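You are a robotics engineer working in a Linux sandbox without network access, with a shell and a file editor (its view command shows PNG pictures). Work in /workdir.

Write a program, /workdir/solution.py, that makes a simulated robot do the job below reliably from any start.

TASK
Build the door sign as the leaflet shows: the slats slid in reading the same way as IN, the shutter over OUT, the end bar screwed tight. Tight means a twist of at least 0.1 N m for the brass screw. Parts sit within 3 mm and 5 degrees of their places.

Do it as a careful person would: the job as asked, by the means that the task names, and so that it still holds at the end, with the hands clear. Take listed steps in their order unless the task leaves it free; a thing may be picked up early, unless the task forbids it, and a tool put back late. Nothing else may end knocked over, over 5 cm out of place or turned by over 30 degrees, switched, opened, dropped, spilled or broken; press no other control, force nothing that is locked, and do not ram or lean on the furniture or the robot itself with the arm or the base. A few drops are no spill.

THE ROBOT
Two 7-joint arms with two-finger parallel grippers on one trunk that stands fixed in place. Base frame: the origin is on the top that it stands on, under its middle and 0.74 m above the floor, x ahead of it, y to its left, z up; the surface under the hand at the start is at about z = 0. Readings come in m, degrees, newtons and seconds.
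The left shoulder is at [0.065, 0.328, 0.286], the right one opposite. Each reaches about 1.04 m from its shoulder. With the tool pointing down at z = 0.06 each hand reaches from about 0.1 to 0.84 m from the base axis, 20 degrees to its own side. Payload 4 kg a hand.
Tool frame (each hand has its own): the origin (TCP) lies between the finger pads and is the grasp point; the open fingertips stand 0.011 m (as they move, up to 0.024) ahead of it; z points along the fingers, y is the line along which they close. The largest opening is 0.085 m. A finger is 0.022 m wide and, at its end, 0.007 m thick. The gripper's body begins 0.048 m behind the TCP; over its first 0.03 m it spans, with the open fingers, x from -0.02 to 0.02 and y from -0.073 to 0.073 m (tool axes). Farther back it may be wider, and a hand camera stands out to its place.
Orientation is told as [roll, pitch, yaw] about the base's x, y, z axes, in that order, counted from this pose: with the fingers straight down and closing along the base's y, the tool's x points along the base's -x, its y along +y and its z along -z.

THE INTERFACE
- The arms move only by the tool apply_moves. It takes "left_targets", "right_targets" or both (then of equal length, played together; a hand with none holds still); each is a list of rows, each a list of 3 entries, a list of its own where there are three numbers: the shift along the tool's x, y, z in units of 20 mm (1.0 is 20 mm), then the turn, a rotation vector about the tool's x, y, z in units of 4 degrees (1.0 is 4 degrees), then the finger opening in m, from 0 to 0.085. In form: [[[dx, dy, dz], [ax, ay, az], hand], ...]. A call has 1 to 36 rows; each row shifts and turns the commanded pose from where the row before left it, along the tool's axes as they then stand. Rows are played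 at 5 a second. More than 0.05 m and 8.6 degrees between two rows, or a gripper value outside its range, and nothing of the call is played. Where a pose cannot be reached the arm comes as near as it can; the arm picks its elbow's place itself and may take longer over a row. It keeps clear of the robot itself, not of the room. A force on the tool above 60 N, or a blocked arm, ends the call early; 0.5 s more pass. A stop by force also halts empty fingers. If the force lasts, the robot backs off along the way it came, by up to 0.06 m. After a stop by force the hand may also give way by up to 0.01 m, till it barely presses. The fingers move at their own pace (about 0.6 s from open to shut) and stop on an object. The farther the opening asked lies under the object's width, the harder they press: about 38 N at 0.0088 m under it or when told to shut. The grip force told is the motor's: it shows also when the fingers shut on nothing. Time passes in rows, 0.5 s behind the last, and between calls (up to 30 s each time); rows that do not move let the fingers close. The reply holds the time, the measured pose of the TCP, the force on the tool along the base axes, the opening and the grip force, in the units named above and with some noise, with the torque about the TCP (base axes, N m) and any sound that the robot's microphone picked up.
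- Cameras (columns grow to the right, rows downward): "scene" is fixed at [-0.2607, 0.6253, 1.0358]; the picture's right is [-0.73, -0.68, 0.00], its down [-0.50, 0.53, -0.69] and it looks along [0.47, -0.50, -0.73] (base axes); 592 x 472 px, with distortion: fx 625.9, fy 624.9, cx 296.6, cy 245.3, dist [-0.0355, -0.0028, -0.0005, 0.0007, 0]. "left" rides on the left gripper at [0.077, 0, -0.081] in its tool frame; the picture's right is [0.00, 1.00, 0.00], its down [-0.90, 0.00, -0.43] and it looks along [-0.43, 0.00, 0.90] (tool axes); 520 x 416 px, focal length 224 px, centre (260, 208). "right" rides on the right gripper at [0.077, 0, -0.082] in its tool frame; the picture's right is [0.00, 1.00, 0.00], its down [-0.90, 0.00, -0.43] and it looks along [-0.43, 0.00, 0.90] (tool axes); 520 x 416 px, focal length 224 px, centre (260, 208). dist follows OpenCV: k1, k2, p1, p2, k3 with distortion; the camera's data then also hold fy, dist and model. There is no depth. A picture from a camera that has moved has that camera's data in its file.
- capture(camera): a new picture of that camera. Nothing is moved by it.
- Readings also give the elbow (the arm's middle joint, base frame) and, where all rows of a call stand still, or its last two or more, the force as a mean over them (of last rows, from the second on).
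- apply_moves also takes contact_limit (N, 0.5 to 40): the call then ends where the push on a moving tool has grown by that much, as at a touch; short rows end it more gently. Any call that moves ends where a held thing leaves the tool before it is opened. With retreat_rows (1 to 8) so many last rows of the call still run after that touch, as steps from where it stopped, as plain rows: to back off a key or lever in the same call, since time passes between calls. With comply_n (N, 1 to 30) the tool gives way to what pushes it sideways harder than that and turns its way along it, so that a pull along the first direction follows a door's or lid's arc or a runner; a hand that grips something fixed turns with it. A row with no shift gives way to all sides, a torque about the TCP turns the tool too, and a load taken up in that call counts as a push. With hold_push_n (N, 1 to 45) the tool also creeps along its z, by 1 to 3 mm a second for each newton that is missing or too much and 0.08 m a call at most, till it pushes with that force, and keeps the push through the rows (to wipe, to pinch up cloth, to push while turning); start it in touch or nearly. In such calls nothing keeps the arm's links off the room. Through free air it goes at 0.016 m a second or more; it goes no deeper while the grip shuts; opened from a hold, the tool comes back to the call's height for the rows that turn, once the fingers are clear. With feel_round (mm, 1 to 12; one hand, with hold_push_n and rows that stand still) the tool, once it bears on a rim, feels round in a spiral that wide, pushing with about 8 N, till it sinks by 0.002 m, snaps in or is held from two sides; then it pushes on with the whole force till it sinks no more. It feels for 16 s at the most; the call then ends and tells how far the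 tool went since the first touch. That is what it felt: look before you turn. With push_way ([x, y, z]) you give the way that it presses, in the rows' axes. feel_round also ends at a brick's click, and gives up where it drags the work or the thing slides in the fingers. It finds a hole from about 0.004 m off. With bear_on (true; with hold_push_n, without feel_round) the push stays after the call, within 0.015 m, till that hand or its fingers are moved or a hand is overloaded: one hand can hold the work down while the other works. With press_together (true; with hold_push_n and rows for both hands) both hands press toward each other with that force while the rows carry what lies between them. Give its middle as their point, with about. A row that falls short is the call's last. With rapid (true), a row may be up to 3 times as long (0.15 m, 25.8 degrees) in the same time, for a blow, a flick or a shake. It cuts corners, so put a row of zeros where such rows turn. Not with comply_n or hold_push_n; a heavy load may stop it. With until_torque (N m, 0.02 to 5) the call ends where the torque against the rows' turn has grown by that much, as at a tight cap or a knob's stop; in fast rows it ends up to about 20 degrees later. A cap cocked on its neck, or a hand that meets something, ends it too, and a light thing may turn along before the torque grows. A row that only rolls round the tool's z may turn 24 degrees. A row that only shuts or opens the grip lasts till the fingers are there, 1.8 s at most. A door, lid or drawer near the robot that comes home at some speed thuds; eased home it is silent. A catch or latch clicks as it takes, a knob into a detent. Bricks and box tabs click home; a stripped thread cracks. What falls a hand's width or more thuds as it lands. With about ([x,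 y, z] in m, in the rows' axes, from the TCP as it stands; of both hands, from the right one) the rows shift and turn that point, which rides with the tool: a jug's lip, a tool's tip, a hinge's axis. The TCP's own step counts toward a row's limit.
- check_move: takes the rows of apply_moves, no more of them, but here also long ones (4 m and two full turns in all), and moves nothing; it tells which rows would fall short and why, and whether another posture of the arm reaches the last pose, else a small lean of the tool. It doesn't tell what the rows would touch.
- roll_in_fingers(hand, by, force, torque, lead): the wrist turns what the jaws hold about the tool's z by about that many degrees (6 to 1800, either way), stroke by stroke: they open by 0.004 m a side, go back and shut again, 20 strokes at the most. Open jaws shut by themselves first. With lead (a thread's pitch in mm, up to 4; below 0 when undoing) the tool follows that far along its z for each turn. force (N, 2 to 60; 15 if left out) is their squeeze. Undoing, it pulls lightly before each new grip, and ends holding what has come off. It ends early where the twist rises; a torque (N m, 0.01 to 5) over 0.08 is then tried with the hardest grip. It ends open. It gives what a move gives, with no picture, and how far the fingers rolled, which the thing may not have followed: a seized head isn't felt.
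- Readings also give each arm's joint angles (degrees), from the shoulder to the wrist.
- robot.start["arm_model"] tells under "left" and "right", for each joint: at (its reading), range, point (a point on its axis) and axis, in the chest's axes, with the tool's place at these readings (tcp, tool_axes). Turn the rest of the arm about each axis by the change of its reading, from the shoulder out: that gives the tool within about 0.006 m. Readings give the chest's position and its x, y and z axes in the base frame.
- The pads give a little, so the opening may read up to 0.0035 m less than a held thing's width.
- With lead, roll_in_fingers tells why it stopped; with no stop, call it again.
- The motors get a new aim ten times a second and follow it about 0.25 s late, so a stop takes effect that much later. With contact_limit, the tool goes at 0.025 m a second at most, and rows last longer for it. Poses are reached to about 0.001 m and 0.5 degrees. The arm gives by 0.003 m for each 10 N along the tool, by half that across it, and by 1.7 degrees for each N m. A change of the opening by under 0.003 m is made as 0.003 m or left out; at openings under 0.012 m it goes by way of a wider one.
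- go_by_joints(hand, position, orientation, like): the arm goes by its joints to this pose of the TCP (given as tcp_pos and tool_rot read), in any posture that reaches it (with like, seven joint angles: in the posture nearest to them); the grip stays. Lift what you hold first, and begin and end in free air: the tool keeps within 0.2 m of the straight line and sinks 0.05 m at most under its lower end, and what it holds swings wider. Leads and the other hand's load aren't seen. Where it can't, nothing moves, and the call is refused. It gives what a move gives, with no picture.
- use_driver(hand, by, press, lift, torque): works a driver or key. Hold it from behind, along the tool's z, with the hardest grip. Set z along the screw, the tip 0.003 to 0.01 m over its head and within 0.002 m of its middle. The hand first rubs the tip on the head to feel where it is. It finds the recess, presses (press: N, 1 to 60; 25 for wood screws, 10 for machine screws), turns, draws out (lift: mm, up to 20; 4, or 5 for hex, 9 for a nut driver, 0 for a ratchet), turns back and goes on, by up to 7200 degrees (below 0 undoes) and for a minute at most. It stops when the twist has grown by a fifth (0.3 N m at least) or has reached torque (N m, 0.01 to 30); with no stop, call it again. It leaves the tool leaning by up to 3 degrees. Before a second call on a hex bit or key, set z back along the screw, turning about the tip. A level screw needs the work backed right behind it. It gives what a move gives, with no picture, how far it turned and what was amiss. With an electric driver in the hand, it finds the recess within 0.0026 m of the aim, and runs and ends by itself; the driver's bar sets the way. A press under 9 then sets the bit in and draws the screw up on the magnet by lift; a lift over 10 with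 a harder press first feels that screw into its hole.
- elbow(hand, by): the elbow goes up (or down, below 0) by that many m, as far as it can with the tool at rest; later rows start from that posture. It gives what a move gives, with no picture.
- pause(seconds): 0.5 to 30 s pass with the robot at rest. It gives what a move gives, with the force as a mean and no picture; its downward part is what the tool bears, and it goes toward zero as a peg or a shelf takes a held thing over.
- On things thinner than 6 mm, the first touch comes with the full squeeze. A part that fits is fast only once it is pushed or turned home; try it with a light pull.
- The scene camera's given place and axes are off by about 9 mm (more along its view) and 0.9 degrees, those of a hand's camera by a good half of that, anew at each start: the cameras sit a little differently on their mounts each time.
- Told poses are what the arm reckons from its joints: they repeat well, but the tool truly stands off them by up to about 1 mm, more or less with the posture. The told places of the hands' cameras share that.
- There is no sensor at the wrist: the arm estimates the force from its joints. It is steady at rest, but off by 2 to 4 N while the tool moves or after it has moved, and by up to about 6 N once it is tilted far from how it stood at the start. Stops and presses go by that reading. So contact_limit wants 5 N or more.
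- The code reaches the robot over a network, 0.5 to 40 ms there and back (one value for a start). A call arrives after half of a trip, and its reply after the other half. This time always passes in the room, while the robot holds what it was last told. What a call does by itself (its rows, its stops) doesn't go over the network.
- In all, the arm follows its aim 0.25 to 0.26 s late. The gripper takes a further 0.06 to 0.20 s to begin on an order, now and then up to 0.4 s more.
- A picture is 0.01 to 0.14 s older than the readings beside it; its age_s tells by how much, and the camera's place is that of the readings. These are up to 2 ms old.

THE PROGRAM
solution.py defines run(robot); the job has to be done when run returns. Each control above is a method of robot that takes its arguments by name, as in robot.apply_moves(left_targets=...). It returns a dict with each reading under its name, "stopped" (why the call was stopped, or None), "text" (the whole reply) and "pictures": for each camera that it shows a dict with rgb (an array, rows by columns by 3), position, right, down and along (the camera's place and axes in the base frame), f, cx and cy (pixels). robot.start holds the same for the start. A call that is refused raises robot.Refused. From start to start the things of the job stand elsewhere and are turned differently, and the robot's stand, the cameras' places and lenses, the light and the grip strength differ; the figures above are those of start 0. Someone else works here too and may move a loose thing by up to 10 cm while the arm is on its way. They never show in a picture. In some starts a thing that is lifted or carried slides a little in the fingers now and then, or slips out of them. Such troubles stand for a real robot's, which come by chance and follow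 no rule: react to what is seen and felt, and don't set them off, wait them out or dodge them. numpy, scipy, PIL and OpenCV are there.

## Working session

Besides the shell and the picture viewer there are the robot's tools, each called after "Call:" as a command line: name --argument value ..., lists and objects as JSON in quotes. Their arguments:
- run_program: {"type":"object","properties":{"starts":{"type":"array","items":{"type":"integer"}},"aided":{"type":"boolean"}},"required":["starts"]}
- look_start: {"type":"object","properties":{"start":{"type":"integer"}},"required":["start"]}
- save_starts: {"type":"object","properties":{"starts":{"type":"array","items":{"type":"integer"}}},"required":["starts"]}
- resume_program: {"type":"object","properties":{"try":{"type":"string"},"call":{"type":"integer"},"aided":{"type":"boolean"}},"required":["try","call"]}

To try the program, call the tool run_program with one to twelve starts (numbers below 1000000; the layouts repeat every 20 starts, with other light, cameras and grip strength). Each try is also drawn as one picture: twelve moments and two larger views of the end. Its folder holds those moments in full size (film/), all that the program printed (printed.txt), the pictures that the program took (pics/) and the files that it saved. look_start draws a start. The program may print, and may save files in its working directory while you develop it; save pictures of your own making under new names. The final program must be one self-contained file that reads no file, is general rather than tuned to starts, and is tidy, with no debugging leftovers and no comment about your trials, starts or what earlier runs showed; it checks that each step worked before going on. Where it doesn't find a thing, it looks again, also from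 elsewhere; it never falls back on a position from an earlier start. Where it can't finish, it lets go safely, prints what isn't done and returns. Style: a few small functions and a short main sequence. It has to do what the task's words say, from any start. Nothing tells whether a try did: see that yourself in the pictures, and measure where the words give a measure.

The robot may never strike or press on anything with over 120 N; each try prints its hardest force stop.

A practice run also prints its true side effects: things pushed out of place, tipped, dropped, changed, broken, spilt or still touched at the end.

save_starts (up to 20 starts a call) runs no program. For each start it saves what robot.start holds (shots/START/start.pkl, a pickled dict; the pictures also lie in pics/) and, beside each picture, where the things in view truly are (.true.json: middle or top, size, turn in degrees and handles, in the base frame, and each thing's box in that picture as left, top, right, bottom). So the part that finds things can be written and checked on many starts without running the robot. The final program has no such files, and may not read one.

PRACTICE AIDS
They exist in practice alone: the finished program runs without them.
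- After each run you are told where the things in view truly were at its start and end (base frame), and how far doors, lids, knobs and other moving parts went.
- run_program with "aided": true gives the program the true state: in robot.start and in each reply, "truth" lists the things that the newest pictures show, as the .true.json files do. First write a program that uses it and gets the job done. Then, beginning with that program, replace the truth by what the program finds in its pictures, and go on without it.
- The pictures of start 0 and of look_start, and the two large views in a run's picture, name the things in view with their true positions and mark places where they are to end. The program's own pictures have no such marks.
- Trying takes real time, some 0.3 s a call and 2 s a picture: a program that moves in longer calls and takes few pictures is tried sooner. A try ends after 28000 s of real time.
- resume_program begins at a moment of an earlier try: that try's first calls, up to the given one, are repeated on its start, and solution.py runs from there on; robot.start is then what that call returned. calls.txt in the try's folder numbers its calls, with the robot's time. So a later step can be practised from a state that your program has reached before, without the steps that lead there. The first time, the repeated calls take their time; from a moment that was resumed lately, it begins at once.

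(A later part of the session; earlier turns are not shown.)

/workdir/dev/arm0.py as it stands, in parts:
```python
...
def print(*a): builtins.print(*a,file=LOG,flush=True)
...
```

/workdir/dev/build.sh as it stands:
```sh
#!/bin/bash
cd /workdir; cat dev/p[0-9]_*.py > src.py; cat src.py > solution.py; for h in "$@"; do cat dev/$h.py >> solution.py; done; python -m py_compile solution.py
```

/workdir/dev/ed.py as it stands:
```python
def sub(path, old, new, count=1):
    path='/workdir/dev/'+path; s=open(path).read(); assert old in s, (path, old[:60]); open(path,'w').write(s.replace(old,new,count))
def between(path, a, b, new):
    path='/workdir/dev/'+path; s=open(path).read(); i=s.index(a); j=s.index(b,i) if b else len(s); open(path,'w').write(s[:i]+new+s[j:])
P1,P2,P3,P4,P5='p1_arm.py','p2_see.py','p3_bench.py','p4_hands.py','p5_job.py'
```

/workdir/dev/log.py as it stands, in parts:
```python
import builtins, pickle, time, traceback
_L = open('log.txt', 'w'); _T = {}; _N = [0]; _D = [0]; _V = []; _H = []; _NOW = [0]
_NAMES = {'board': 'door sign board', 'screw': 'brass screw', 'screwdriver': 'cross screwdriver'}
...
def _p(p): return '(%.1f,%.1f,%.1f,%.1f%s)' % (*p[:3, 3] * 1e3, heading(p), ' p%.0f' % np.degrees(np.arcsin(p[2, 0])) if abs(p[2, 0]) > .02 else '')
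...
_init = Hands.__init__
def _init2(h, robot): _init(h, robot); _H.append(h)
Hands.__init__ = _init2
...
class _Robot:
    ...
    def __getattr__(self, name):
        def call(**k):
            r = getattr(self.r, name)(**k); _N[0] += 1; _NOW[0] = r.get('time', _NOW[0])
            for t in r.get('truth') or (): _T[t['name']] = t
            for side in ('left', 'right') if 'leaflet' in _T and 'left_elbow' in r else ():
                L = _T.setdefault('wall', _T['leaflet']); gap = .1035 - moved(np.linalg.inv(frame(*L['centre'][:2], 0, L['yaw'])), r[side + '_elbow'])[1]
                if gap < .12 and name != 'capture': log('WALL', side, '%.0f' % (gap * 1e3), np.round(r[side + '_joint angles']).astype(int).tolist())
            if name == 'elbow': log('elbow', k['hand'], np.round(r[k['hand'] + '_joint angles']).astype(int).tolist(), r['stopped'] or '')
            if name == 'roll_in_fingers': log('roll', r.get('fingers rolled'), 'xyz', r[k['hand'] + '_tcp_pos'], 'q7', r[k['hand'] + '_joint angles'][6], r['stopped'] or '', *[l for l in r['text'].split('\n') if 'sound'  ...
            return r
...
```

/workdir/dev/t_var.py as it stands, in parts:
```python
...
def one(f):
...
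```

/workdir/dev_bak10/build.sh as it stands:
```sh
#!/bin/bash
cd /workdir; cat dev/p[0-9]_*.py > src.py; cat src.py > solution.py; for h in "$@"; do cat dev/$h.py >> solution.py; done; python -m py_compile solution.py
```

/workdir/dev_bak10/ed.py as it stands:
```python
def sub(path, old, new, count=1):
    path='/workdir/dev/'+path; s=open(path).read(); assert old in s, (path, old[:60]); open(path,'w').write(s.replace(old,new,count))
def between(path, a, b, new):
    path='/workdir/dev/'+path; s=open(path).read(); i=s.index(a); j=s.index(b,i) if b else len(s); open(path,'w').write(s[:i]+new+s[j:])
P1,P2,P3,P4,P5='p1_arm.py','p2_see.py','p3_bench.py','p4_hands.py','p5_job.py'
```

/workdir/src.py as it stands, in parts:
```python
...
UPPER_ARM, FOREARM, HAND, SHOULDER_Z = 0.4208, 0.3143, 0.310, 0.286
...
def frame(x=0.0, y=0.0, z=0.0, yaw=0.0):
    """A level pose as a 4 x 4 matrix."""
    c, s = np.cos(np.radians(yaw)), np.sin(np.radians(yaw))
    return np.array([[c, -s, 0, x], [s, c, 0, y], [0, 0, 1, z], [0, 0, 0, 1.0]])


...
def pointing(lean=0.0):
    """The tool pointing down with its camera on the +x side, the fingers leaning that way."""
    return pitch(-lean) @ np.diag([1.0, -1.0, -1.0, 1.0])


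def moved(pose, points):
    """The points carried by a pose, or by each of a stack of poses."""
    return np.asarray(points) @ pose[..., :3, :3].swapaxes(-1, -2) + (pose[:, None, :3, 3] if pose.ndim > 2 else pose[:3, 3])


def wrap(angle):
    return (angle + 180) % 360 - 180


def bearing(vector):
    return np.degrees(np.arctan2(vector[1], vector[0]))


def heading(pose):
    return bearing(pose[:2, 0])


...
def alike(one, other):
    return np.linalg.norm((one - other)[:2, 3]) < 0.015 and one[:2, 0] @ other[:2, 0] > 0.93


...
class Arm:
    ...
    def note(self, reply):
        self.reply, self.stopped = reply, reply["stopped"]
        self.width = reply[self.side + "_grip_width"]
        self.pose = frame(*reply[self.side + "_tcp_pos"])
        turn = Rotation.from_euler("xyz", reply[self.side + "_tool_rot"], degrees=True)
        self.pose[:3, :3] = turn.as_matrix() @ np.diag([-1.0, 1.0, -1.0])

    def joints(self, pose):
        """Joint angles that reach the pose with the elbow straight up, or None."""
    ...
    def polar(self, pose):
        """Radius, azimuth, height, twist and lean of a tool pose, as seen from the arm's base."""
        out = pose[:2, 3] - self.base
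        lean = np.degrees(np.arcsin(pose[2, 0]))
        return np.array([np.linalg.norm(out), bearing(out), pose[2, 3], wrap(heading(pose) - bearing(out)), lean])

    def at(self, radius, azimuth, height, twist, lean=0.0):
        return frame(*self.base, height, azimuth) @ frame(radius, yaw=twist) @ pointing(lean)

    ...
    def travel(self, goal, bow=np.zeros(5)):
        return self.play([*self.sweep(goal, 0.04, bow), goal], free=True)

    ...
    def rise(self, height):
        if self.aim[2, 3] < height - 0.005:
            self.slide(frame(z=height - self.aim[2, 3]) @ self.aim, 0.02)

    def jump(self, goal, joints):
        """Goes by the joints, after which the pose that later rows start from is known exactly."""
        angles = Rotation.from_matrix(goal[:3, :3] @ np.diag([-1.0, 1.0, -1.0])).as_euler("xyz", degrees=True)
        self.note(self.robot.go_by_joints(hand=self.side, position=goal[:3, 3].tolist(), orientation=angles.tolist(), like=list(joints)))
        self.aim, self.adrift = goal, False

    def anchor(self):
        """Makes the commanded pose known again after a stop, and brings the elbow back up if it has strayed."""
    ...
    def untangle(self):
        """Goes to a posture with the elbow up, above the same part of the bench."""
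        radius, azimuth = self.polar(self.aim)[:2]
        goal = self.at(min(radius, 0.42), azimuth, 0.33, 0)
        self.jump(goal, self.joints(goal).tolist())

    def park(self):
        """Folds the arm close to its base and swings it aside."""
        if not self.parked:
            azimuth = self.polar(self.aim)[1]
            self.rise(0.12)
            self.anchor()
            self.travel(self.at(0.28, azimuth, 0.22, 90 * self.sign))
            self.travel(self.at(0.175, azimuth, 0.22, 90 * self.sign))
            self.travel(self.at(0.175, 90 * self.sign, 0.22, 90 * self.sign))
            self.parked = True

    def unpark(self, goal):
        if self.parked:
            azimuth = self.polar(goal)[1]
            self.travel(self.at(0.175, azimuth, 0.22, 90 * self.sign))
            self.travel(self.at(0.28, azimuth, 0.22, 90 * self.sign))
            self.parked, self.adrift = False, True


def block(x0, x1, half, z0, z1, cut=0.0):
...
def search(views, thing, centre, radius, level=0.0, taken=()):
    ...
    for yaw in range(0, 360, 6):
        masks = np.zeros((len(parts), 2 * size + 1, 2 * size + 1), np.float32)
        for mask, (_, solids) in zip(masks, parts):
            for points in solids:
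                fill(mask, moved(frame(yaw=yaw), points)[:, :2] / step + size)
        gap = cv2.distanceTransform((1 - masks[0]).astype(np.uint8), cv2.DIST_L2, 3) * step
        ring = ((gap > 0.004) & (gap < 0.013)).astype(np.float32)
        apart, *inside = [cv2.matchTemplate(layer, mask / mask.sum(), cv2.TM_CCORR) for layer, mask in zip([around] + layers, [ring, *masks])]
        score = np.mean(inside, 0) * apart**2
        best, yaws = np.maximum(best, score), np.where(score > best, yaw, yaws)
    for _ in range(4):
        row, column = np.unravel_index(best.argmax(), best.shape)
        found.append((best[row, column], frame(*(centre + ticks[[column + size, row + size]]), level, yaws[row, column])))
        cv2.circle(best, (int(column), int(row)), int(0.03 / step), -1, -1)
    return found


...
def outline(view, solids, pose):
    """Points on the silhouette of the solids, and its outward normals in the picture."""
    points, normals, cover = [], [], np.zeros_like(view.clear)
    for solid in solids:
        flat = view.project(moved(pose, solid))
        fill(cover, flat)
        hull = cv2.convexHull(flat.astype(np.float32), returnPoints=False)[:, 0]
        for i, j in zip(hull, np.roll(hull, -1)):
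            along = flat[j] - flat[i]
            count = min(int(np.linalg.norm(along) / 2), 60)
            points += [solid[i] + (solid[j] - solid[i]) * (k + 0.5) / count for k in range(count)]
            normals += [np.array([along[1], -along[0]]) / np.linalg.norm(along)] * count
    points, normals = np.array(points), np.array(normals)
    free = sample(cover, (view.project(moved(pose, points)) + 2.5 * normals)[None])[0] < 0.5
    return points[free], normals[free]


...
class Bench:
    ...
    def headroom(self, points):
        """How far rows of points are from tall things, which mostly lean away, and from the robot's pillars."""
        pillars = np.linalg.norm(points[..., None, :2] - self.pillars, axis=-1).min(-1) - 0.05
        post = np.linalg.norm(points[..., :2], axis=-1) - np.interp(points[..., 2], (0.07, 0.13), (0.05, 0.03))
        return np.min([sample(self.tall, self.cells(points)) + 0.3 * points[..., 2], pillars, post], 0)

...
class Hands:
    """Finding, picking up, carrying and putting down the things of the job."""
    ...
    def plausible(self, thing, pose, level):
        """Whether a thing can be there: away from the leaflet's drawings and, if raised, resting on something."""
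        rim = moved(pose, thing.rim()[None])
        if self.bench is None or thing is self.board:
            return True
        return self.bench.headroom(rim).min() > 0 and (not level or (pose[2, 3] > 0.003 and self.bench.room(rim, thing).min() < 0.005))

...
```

```bash
cd /workdir/dev; cat > e.py <<'E'
from ed import *
between(P2,'''        hull = cv2.convexHull(flat.astype''','''    points, normals = np.array(points)''','''        hull = cv2.convexHull(flat.astype(np.float32), returnPoints=False)[:, 0]
        sides = flat[np.roll(hull, -1)] - flat[hull]
        counts = np.diff(np.ceil(np.linalg.norm(sides, axis=1).cumsum() / 2), prepend=0).clip(max=60).astype(int)
        for i, j, along, count in zip(hull, np.roll(hull, -1), sides, counts):
            points += [solid[i] + (solid[j] - solid[i]) * (k + 0.5) / count for k in range(count)]
            normals += [np.array([along[1], -along[0]]) / np.linalg.norm(along)] * count
''')
sub(P1,'return np.linalg.norm((one - other)[:2, 3]) < 0.015 and one[:2, 0] @ other[:2, 0] > 0.93','return np.linalg.norm((one - other)[:2, 3]) < 0.015 and abs(wrap(heading(one) - heading(other))) < 20')
sub(P4,'self.bench.headroom(rim).min() > 0 and','self.bench.headroom(rim).mean() > 0 and')
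sub(P2,'score = np.mean(inside, 0) * apart**2','score = np.prod(np.maximum(inside, 0), 0) ** (1 / len(inside)) * apart**2')
between(P1,'''    def park(self):''',None,'''    def park(self):
        """Folds the arm close to its base and swings it aside."""
        if not self.parked:
            azimuth = self.polar(self.aim)[1]
            self.rise(0.12)
            self.anchor()
            self.opening = 0.02
            self.fold((0.28, azimuth), (0.175, azimuth), (0.175, 90 * self.sign))
            self.parked = True

    def unpark(self, goal):
        if self.parked:
            self.fold((0.175, self.polar(goal)[1]), (0.28, self.polar(goal)[1]))
            self.parked, self.adrift = False, True

    def fold(self, *stations):
        for radius, azimuth in stations:
            self.travel(self.at(radius, azimuth, 0.29, 90 * self.sign))
''')
sub('log.py','''            for side in ('left', 'right') if''','''            for side in ('left', 'right'):
                if side + '_targets' in k or k.get('hand') == side:
                    A = [a for a in _ARMS if a.side == side]; P = None
                    if A:
                        b = _types.SimpleNamespace(side=side); Arm.note(b, r); P = b.pose; e = r[side + '_elbow'][:2] - A[0].base; w = moved(P, [0, 0, -HAND])[:2] - A[0].base; q = A[0].joints(P)
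                        builtins.print(_N[0], side[0], name[:5], len(k.get(side + '_targets', ())), np.round(r[side + '_joint angles']).astype(int).tolist(), None if q is None else np.round(q).astype(int).tolist(), 'R%.0f dev%.0f lat%.0f' % (np.linalg.norm(e) * 1e3, wrap(bearing(e) - bearing(w)), (w[0] * e[1] - w[1] * e[0]) / np.linalg.norm(w) * 1e3), _p(P), file=_J, flush=True)
            for side in ('left', 'right') if''')
sub('log.py','''_L = open('log.txt', 'w');''','''import types as _types
_J = open('joints.txt', 'w'); _ARMS = []
_L = open('log.txt', 'w');''')
sub('log.py','def _init2(h, robot): _init(h, robot); _H.append(h)','def _init2(h, robot): _init(h, robot); _H.append(h); _ARMS.extend(h.arms)')
E
python3 e.py; rm e.py; cat > x4.py <<'E'


def run(robot):
    for t in robot.start.get('truth') or (): _T[t['name']] = t
    h = Hands(_Robot(robot)); L, R = h.arms
    for a in h.arms: a.untangle()
    L.park()
    up = frame(z=0.03)
    for start, goal, bow in [(frame(.1646, .2496, .096, -30) @ pointing(), frame(.174, .244, .11, 150) @ pointing(50), [0, -8, 0, 0, 0]),
                             (R.at(.28, 57, .22, -90), frame(.412, .212, .108, 150) @ pointing(55), [.05, 0, 0, 0, 0]),
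                             (R.at(.5, 40, .15, 100), R.at(.62, 55, .11, -30, 55), [0, 0, 0, 0, 0]),
                             (R.at(.6, 55, .11, 60, 55), R.at(.45, 60, .2, -60, -32), [0, 0, 0, 0, 0])]:
        s = up @ start
        R.jump(s, R.joints(s).tolist())
        builtins.print('---', file=_J)
        R.travel(up @ goal, np.array(bow))
E
./build.sh log x4
```

```text
(no output)
```

Call:
run_program --starts '[0]' --aided true

```text
start 0: the program ran to its end; ended at 96 s after 39 calls; force stops 0; side effects: none; picture: runs/066_start0/film.png
truly, at the start (base frame, m): door sign board middle [0.21, 0.083, 0.012], turned -88.0 degrees; name slat middle [0.468, 0.16, 0.006], turned -90.0 degrees; hours slat middle [0.373, 0.062, 0.006], turned 118.0 degrees; shutter middle [0.34, -0.152, 0.011], turned 117.0 degrees; end bar middle [0.478, -0.025, 0.008], turned 7.0 degrees; brass screw middle [0.382, 0.208, 0.004], turned 147.0 degrees; screw holder middle [0.418, -0.135, 0.009], turned -90.0 degrees; leaflet middle [0.632, 0.07, 0.133], turned -90.0 degrees; cross screwdriver middle [0.218, 0.29, 0.015], turned -156.0 degrees; letter c middle [0.441, 0.401, 0.008], turned -104.0 degrees; mug middle [0.65, -0.31, 0.048], turned 130.0 degrees; letter e middle [0.433, 0.48, 0.008], turned -84.0 degrees; letter i middle [0.441, 0.56, 0.008], turned -110.0 degrees
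truly, at the end (base frame, m): door sign board middle [0.21, 0.083, 0.012], turned -88.0 degrees; name slat middle [0.468, 0.16, 0.006], turned -90.0 degrees; hours slat middle [0.373, 0.062, 0.006], turned 118.0 degrees; shutter middle [0.34, -0.152, 0.011], turned 117.0 degrees; end bar middle [0.478, -0.025, 0.008], turned 7.0 degrees; brass screw middle [0.382, 0.208, 0.004], turned 147.0 degrees; screw holder middle [0.418, -0.135, 0.009], turned -90.0 degrees; cross screwdriver middle [0.218, 0.29, 0.015], turned -156.0 degrees; leaflet middle [0.632, 0.07, 0.133], turned -90.0 degrees; name board middle [0.298, 0.68, 0.013], turned -90.0 degrees; letter c middle [0.441, 0.401, 0.008], turned -104.0 degrees
```

```bash
cd /workdir; cat runs/066_start0/joints.txt; cat runs/066_start0/log.txt
```

```text
1 l go_by 0 [21, 0, 12, 103, 0, 78, 0] [9, 0, 0, 102, 0, 78, 0] R6 dev97 lat6 (362.7,282.3,330.5,-9.2)
2 r go_by 0 [26, 15, -3, 84, 1, 80, -1] [29, 15, 0, 84, 0, 81, 0] R110 dev-6 lat-11 (427.3,-127.4,330.0,28.8)
3 l apply 8 [19, -2, 10, 109, 0, 73, -55] [9, -1, 0, 108, 0, 73, -55] R13 dev144 lat8 (346.3,285.0,305.4,46.3)
4 l apply 6 [18, -2, 9, 112, 0, 70, -90] [9, -2, 0, 112, 0, 70, -90] R17 dev154 lat8 (336.6,286.2,290.0,80.9)
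5 l apply 4 [19, -18, 7, 124, 2, 74, -94] [9, -18, 0, 124, 0, 74, -90] R130 dev167 lat29 (232.8,303.0,289.2,80.9)
6 l apply 8 [-4, -22, 27, 124, 10, 75, -110] [-48, -18, 0, 124, 0, 74, -90] R155 dev135 lat110 (178.2,459.4,289.7,137.7)
7 l apply 7 [-24, -29, 38, 125, 18, 79, -126] [-90, -18, 0, 124, 0, 74, -90] R199 dev112 lat185 (60.7,504.9,289.2,-179.9)
8 r go_by 0 [80, 47, 0, 69, 0, 64, -109] [80, 47, 0, 69, 0, 64, -110] R308 dev-1 lat-5 (164.4,249.4,125.7,-29.7)
---
9 r apply 8 [78, 43, -2, 78, 17, 56, -77] [80, 43, 0, 78, 15, 55, -76] R289 dev-3 lat-13 (229.2,233.2,130.0,11.9 p13)
10 r apply 8 [70, 34, -8, 102, 36, 22, -48] [75, 34, 0, 102, 24, 20, -38] R236 dev-7 lat-29 (248.4,225.2,133.4,58.1 p27)
11 r apply 2 [62, 34, -14, 106, 40, 13, -38] [72, 33, 0, 107, 5, 11, -6] R232 dev-11 lat-45 (246.1,226.7,134.5,70.2 p30)
12 r apply 1 [57, 34, -18, 108, 41, 10, -32] [70, 32, 0, 108, -24, 8, 30] R234 dev-14 lat-58 (244.8,226.5,135.2,76.6 p32)
13 r apply 2 [43, 38, -33, 109, 46, 7, -18] [65, 33, 0, 110, -71, 14, 91] R255 dev-24 lat-103 (237.7,228.3,135.4,89.4 p35)
14 r elbow 0 [54, 34, -15, 109, -46, 7, 69] [65, 33, 0, 110, -71, 14, 90] R236 dev-12 lat-50 (237.8,228.6,135.6,89.3 p35)
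15 r apply 8 [33, 54, -38, 87, -26, 44, 105] [55, 47, 0, 88, -59, 60, 127] R339 dev-22 lat-129 (184.0,241.8,138.9,143.1 p48)
16 r elbow 0 [45, 49, -16, 88, -48, 53, 120] [54, 48, 0, 88, -59, 61, 127] R317 dev-11 lat-58 (183.8,241.8,138.9,143.0 p48)
17 r apply 2 [46, 52, -17, 82, -44, 60, 121] [55, 51, 0, 82, -56, 67, 128] R332 dev-10 lat-59 (173.7,244.0,139.7,150.4 p50)
18 r go_by 0 [56, 0, 0, 118, 0, 62, -89] [57, 0, 0, 118, 0, 62, -89] R6 dev-56 lat-5 (212.5,-95.2,249.6,-32.7)
---
19 r apply 8 [58, 15, -8, 110, 19, 44, -55] [65, 15, 0, 110, 16, 43, -52] R109 dev-10 lat-18 (296.5,35.3,214.9,23.3 p17)
20 r apply 4 [47, 19, -15, 113, 22, 25, -27] [59, 18, 0, 113, 9, 24, -15] R137 dev-14 lat-33 (332.0,88.2,197.3,51.5 p25)
21 r apply 2 [33, 24, -27, 112, 19, 18, -7] [54, 21, 0, 113, -19, 18, 28] R168 dev-23 lat-65 (347.5,112.0,189.6,65.2 p29)
22 r apply 2 [18, 33, -42, 110, 20, 15, 12] [47, 26, 0, 111, -51, 22, 77] R224 dev-31 lat-117 (361.5,133.3,180.9,79.8 p34)
23 r apply 8 [11, 80, -78, 60, 26, 69, 79] [35, 59, 0, 61, -51, 79, 120] R414 dev-25 lat-177 (405.3,199.8,145.8,135.9 p51)
24 r elbow 0 [30, 60, -12, 61, -41, 74, 116] [35, 59, 0, 61, -51, 79, 120] R364 dev-6 lat-40 (405.0,199.7,145.9,135.8 p51)
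25 r apply 3 [33, 75, -14, 32, -37, 96, 114] [36, 74, 0, 32, -49, 99, 117] R406 dev-4 lat-29 (412.1,211.5,136.9,150.0 p55)
26 r go_by 0 [40, 32, 0, 87, 0, 61, 100] [40, 32, 0, 87, 0, 61, 100] R225 dev-2 lat-7 (442.8,-8.6,179.4,139.9)
---
27 r apply 5 [35, 34, -1, 88, -18, 54, 81] [36, 34, 0, 88, -19, 54, 81] R236 dev-2 lat-8 (442.2,44.6,168.1,106.1 p16)
28 r apply 4 [34, 31, -5, 103, -36, 28, 71] [38, 31, 0, 103, -41, 30, 74] R217 dev-5 lat-19 (437.7,88.3,158.4,79.0 p29)
29 r apply 2 [34, 31, -12, 111, -48, 9, 68] [43, 30, 0, 111, -65, 14, 84] R214 dev-10 lat-38 (433.3,111.2,153.8,65.6 p35)
30 r apply 1 [31, 32, -22, 114, -53, -4, 67] [47, 30, 0, 114, -110, 8, 120] R224 dev-17 lat-65 (430.7,121.7,151.0,58.9 p39)
31 r apply 1 [32, 35, -28, 116, -51, -17, 58] [51, 31, 0, 117, -178, 10, 178] R237 dev-21 lat-86 (428.1,133.3,149.4,51.9 p42)
32 r apply 2 [44, 38, -26, 117, -56, -37, 44] [62, 35, 0, 117, 135, 25, -154] R260 dev-20 lat-88 (422.3,155.9,144.7,38.7 p48)
33 r apply 3 [56, 45, -24, 111, -67, -54, 38] [72, 42, 0, 112, 112, 40, -150] R294 dev-18 lat-89 (415.6,178.0,139.8,25.4 p55)
34 r go_by 0 [28, 50, -3, 91, -67, 59, 132] [30, 49, 0, 91, -69, 61, 133] R320 dev-3 lat-17 (404.0,161.7,139.8,114.9 p55)
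---
35 r apply 5 [56, 30, 16, 108, -64, 34, 95] [45, 30, 0, 107, -54, 27, 87] R213 dev10 lat36 (372.5,137.5,162.6,85.9 p33)
36 r apply 2 [77, 30, 37, 105, -51, 38, 66] [51, 27, 0, 104, -21, 28, 40] R214 dev24 lat86 (360.2,127.6,171.2,74.8 p24)
37 r apply 8 [86, 46, 61, 78, -39, 89, 2] [56, 35, 0, 76, -5, 78, -26] R304 dev29 lat148 (312.9,86.3,207.7,28.5 p-10)
38 r elbow 0 [70, 36, 24, 77, -18, 80, -15] [56, 35, 0, 76, -5, 78, -26] R252 dev12 lat54 (312.6,86.7,207.8,28.7 p-10)
39 r apply 6 [58, 40, 25, 75, -33, 96, -30] [45, 38, 0, 75, -22, 91, -41] R270 dev12 lat57 (284.6,60.0,230.1,-0.1 p-32)
   1    7  untangle L -> None left
   2   15  untangle R -> None right
  14   41  elbow right [54, 34, -15, 109, -46, 7, 69] 
  16   45  elbow right [45, 49, -16, 88, -48, 53, 120] 
  18   57  NEAR leaflet 4 point 8 (412.0,212.0,138.0,150.0 p55)
  24   69  elbow right [30, 60, -12, 61, -41, 74, 116] 
  38   95  elbow right [70, 36, 24, 77, -18, 80, -15] 
```

```bash
cd /workdir; ls; ls dev; wc -l dev/p[0-9]_*.py; cat dev/p1_arm.py
```

```text
__pycache__
dev
dev_bak10
dev_bak4
dev_bak5
dev_bak6
dev_bak7
dev_bak8
dev_bak9
log.txt
mont.py
pics
runs
shots
solution.py
src.py
start0
tab.py
arm0.py
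base.py
build.sh
c0.npy
col.py
collect.py
data.py
ed.py
ex1.py
ex2.py
fit1.py
fit2.py
geo.py
grid.py
ink.npy
ink.txt
lg.sh
log.py
mask.py
mk_ink.py
p1_arm.py
p2_see.py
p3_bench.py
p4_hands.py
p5_job.py
resume.json
resume.py
rv.py
st.sh
sum.sh
t_bench.py
t_cal.py
t_dim.py
t_draw.py
t_fing.py
t_fp.py
t_hole.py
t_read.py
t_screw.py
t_search.py
t_var.py
v1.npy
x1.py
x2.py
x3.py
x4.py
x_drive.py
  260 dev/p1_arm.py
  349 dev/p2_see.py
  106 dev/p3_bench.py
  401 dev/p4_hands.py
  300 dev/p5_job.py
 1416 total
from collections import namedtuple
from contextlib import suppress
from itertools import product

import cv2
import numpy as np
from scipy.optimize import least_squares
from scipy.spatial.transform import Rotation

UPPER_ARM, FOREARM, HAND, SHOULDER_Z = 0.4208, 0.3143, 0.310, 0.286

# The board's frame: x runs as the words read, from the closed end to the mouth; z = 0 is the bench.
TRACK, CLOSED_END, MOUTH, HOLE = 0.03575, -0.0993, 0.060, 0.070
POCKET_FLOOR, FACE, BAR_TOP, SLAT_TOP = 0.0103, 0.016, 0.026, 0.027
# The screwdriver is worked to and fro by so many degrees each way.
SWING = 48


class Unfinished(Exception):
    """The job cannot go on."""


def frame(x=0.0, y=0.0, z=0.0, yaw=0.0):
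    """A level pose as a 4 x 4 matrix."""
    c, s = np.cos(np.radians(yaw)), np.sin(np.radians(yaw))
    return np.array([[c, -s, 0, x], [s, c, 0, y], [0, 0, 1, z], [0, 0, 0, 1.0]])


def pitch(angle):
    """A turn about y that dips the x axis."""
    c, s = np.cos(np.radians(angle)), np.sin(np.radians(angle))
    return np.array([[c, 0, s, 0], [0, 1, 0, 0], [-s, 0, c, 0], [0, 0, 0, 1.0]])


def pointing(lean=0.0):
    """The tool pointing down with its camera on the +x side, the fingers leaning that way."""
    return pitch(-lean) @ np.diag([1.0, -1.0, -1.0, 1.0])


def moved(pose, points):
    """The points carried by a pose, or by each of a stack of poses."""
    return np.asarray(points) @ pose[..., :3, :3].swapaxes(-1, -2) + (pose[:, None, :3, 3] if pose.ndim > 2 else pose[:3, 3])


def wrap(angle):
    return (angle + 180) % 360 - 180


def bearing(vector):
    return np.degrees(np.arctan2(vector[1], vector[0]))


def heading(pose):
    return bearing(pose[:2, 0])


def footprint(pose):
    """The level pose on the bench under a pose."""
    return frame(*pose[:2, 3], 0, heading(pose))


def alike(one, other):
    return np.linalg.norm((one - other)[:2, 3]) < 0.015 and abs(wrap(heading(one) - heading(other))) < 20


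def line(start, goal, pace):
    """Poses in a straight line up to the goal, at most `pace` metres apart and with turns that fit into a row."""
    shift = (goal - start)[:3, 3]
    turn = Rotation.from_matrix(start[:3, :3].T @ goal[:3, :3]).as_rotvec()
    count = int(max(np.linalg.norm(shift) / pace, np.linalg.norm(turn) / min(4 * pace, 0.145))) + 1
    poses = [frame(*start[:3, 3] + shift * step / count) for step in range(1, count + 1)]
    for step, pose in enumerate(poses, 1):
        pose[:3, :3] = start[:3, :3] @ Rotation.from_rotvec(turn * step / count).as_matrix()
    return poses


def fingertip(opening):
    """How far the fingertips stand ahead of the TCP."""
    return 0.0106 + 0.057 * (np.sqrt(1 - (0.65 - (0.085 - opening) / 0.114) ** 2) - 0.76)


class Arm:
    def __init__(self, robot, side):
        self.robot, self.side = robot, side
        self.sign = 1 if side == "left" else -1
        self.base = np.array(robot.start["arm_model"][side]["point"][0][:2])
        self.note(robot.start)
        self.aim, self.opening = self.pose, 0.085
        camera = robot.start["pictures"][side]
        self.lever = np.array([camera["right"], camera["down"], camera["along"]]) @ (camera["position"] - self.pose[:3, 3])
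        self.mount = np.zeros(6)
        self.parked, self.adrift, self.knocks = False, False, 0
        self.load = self.held = self.reference = None

    def note(self, reply):
        self.reply, self.stopped = reply, reply["stopped"]
        self.width = reply[self.side + "_grip_width"]
        self.pose = frame(*reply[self.side + "_tcp_pos"])
        turn = Rotation.from_euler("xyz", reply[self.side + "_tool_rot"], degrees=True)
        self.pose[:3, :3] = turn.as_matrix() @ np.diag([-1.0, 1.0, -1.0])

    def joints(self, pose):
        """Joint angles that reach the pose with the elbow straight up, or None."""
        span = moved(pose, [0, 0, -HAND]) - [*self.base, SHOULDER_Z]
        length = np.linalg.norm(span)
        if not 0.245 < length < 0.725:
            return None
        elbow = np.arccos((length**2 - UPPER_ARM**2 - FOREARM**2) / (2 * UPPER_ARM * FOREARM))
        shoulder = np.arccos(span[2] / length) - np.arcsin(FOREARM * np.sin(elbow) / length)
        swing = np.arctan2(span[1], span[0])
        wrist = Rotation.from_euler("ZY", [swing, shoulder + elbow]).as_matrix().T @ pose[:3, :3]
        roll, bend = np.arctan2(wrist[1, 2], wrist[0, 2]), np.arccos(np.clip(wrist[2, 2], -1, 1))
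        twist = np.arctan2(-wrist[2, 1], wrist[2, 0])
        return np.degrees([swing, shoulder, 0, elbow, roll, bend, twist]) * [-self.sign, 1, 1, 1, self.sign, 1, self.sign]

    def strain(self, *poses):
        """0 where the arm reaches all poses at ease, more towards its limits, inf beyond them."""
        worst = 0.0
        for pose in poses:
            q = self.joints(pose)
            if q is None or not 2 < q[5] < 112 or abs(q[4]) > 95 or abs(q[6]) > 168:
                return np.inf
            off_post = np.linalg.norm(np.linspace(self.base, moved(pose, [0, 0, -HAND])[:2], 20), axis=1).min()
            worst = max(worst, (abs(q[6]) - 115) / 30, (q[3] - 130) / 20, (35 - q[3]) / 20, (0.09 - off_post) * 60)
        return worst

    def play(self, poses, free=False, **options):
        """Moves through the poses, in free air with an eye on the elbow; tells whether the hand got to the last one."""
        rows, rolls = [], []
        for goal in poses:
            for pose in line(self.aim, goal, 0.048):
                step, joints = np.linalg.inv(self.aim) @ pose, self.joints(pose)
                turn = Rotation.from_matrix(step[:3, :3]).as_rotvec(degrees=True)
                rows.append([(step[:3, 3] / 0.02).tolist(), (turn / 4).tolist(), self.opening])
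                rolls.append(0.0 if joints is None else joints[4])
                self.aim = pose
        while rows:
            count = min(8, np.argmax(abs(np.append(rolls, np.inf) - rolls[0]) > 18)) if free else 36
            part, rows, rolls = rows[:count], rows[count:], rolls[count:]
            self.note(self.robot.apply_moves(**{self.side + "_targets": part}, **options))
            if free and not self.stopped:
                self.raise_elbow()
            if self.stopped:
                break
        if not self.stopped and np.linalg.norm((self.aim - self.pose)[:3, 3]) > 0.002:
            self.note(self.robot.apply_moves(**{self.side + "_targets": [[[0, 0, 0], [0, 0, 0], self.opening]] * 5}))
            self.adrift |= np.linalg.norm((self.aim - self.pose)[:3, 3]) > 0.002
        miss = np.linalg.inv(self.aim) @ self.pose
        arrived = np.linalg.norm(miss[:3, 3]) < 0.005 and np.trace(miss[:3, :3]) > 2.997
        if self.stopped or not arrived:
            self.aim, self.adrift = self.pose.copy(), True
        if "row's line" in str(self.stopped):
            self.aim[:3, :3] = poses[-1][:3, :3]
        if "passed its limit" in str(self.stopped):
            self.knocks += 1
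            if self.knocks > 2:
                raise Unfinished("something unseen is in the " + self.side + " arm's way")
        return arrived and not self.stopped

    def raise_elbow(self):
        """Brings the elbow back up if it has swung far out to the side, where a wall may be."""
        elbow, wrist = self.reply[self.side + "_elbow"][:2] - self.base, moved(self.pose, [0, 0, -HAND])[:2] - self.base
        if np.linalg.norm(elbow) > 0.25 and abs(wrap(bearing(elbow) - bearing(wrist))) > 20:
            with suppress(self.robot.Refused):
                self.note(self.robot.elbow(hand=self.side, by=0.2))

    def slide(self, goal, pace=0.03, **options):
        """Goes in a straight line, by at most `pace` metres a row."""
        return self.play(line(self.aim, goal, pace) + [goal], **options)

    def polar(self, pose):
        """Radius, azimuth, height, twist and lean of a tool pose, as seen from the arm's base."""
        out = pose[:2, 3] - self.base
        lean = np.degrees(np.arcsin(pose[2, 0]))
        return np.array([np.linalg.norm(out), bearing(out), pose[2, 3], wrap(heading(pose) - bearing(out)), lean])

    def at(self, radius, azimuth, height, twist, lean=0.0):
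        return frame(*self.base, height, azimuth) @ frame(radius, yaw=twist) @ pointing(lean)

    def sweep(self, goal, pace, bow=np.zeros(5)):
        """Poses that swing round the base to the goal, so that the wrist never has to pass its stop."""
        start, end = self.polar(self.aim), self.polar(goal)
        most = abs(end - start) + 4 * abs(bow)
        length = np.linalg.norm([most[0], np.radians(most[1]) * max(start[0], end[0]), most[2]])
        turn = np.hypot(abs((end - start)[[1, 3]].sum()) + 4 * abs(bow[[1, 3]].sum()), most[4])
        shares = np.linspace(0, 1, int(max(length / pace, turn / 7.5)) + 2)[1:]
        return np.array([self.at(*start + (end - start) * t + 4 * t * (1 - t) * bow) for t in shares])

    def travel(self, goal, bow=np.zeros(5)):
        return self.play([*self.sweep(goal, 0.04, bow), goal], free=True)

    def grip(self, opening):
        self.opening = opening
        return self.play([self.aim])

    def release(self):
        self.grip(self.load.width + 0.011)
        self.load = None

    def squared(self, pose, grip):
        """Where a thing that lay at the pose is once the fingers have centred it and turned it square."""
        square = frame(yaw=heading(self.pose) - heading(pose @ grip)) @ pose
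        square[:3, 3] = pose[:3, 3]
        return square @ frame(0, square[:3, 1] @ (self.pose - square)[:3, 3])

    def lowest(self, tool):
        """How high the lowest point of the load is with the tool at this pose."""
        return moved(tool @ self.held, self.load.corners)[:, 2].min()

    def lifted(self, tool, height):
        return frame(z=height - self.lowest(tool)) @ tool

    def tool_for(self, pose):
        """Where the tool has to be for its load to be at the pose."""
        return pose @ np.linalg.inv(self.held)

    def rise(self, height):
        if self.aim[2, 3] < height - 0.005:
            self.slide(frame(z=height - self.aim[2, 3]) @ self.aim, 0.02)

    def jump(self, goal, joints):
        """Goes by the joints, after which the pose that later rows start from is known exactly."""
        angles = Rotation.from_matrix(goal[:3, :3] @ np.diag([-1.0, 1.0, -1.0])).as_euler("xyz", degrees=True)
        self.note(self.robot.go_by_joints(hand=self.side, position=goal[:3, 3].tolist(), orientation=angles.tolist(), like=list(joints)))
        self.aim, self.adrift = goal, False

    def anchor(self):
        """Makes the commanded pose known again after a stop, and brings the elbow back up if it has strayed."""
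        joints = self.reply[self.side + "_joint angles"]
        with suppress(self.robot.Refused):
            if abs(wrap(joints[2])) > 65 or joints[5] < -5:
                self.rise(0.22)
                self.untangle()
            elif self.adrift:
                self.jump(self.pose, joints)

    def untangle(self):
        """Goes to a posture with the elbow up, above the same part of the bench."""
        radius, azimuth = self.polar(self.aim)[:2]
        goal = self.at(min(radius, 0.42), azimuth, 0.33, 0)
        self.jump(goal, self.joints(goal).tolist())

    def park(self):
        """Folds the arm close to its base and swings it aside."""
        if not self.parked:
            azimuth = self.polar(self.aim)[1]
            self.rise(0.12)
            self.anchor()
            self.opening = 0.02
            self.fold((0.28, azimuth), (0.175, azimuth), (0.175, 90 * self.sign))
            self.parked = True

    def unpark(self, goal):
        if self.parked:
            self.fold((0.175, self.polar(goal)[1]), (0.28, self.polar(goal)[1]))
            self.parked, self.adrift = False, True

    def fold(self, *stations):
        for radius, azimuth in stations:
            self.travel(self.at(radius, azimuth, 0.29, 90 * self.sign))
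```

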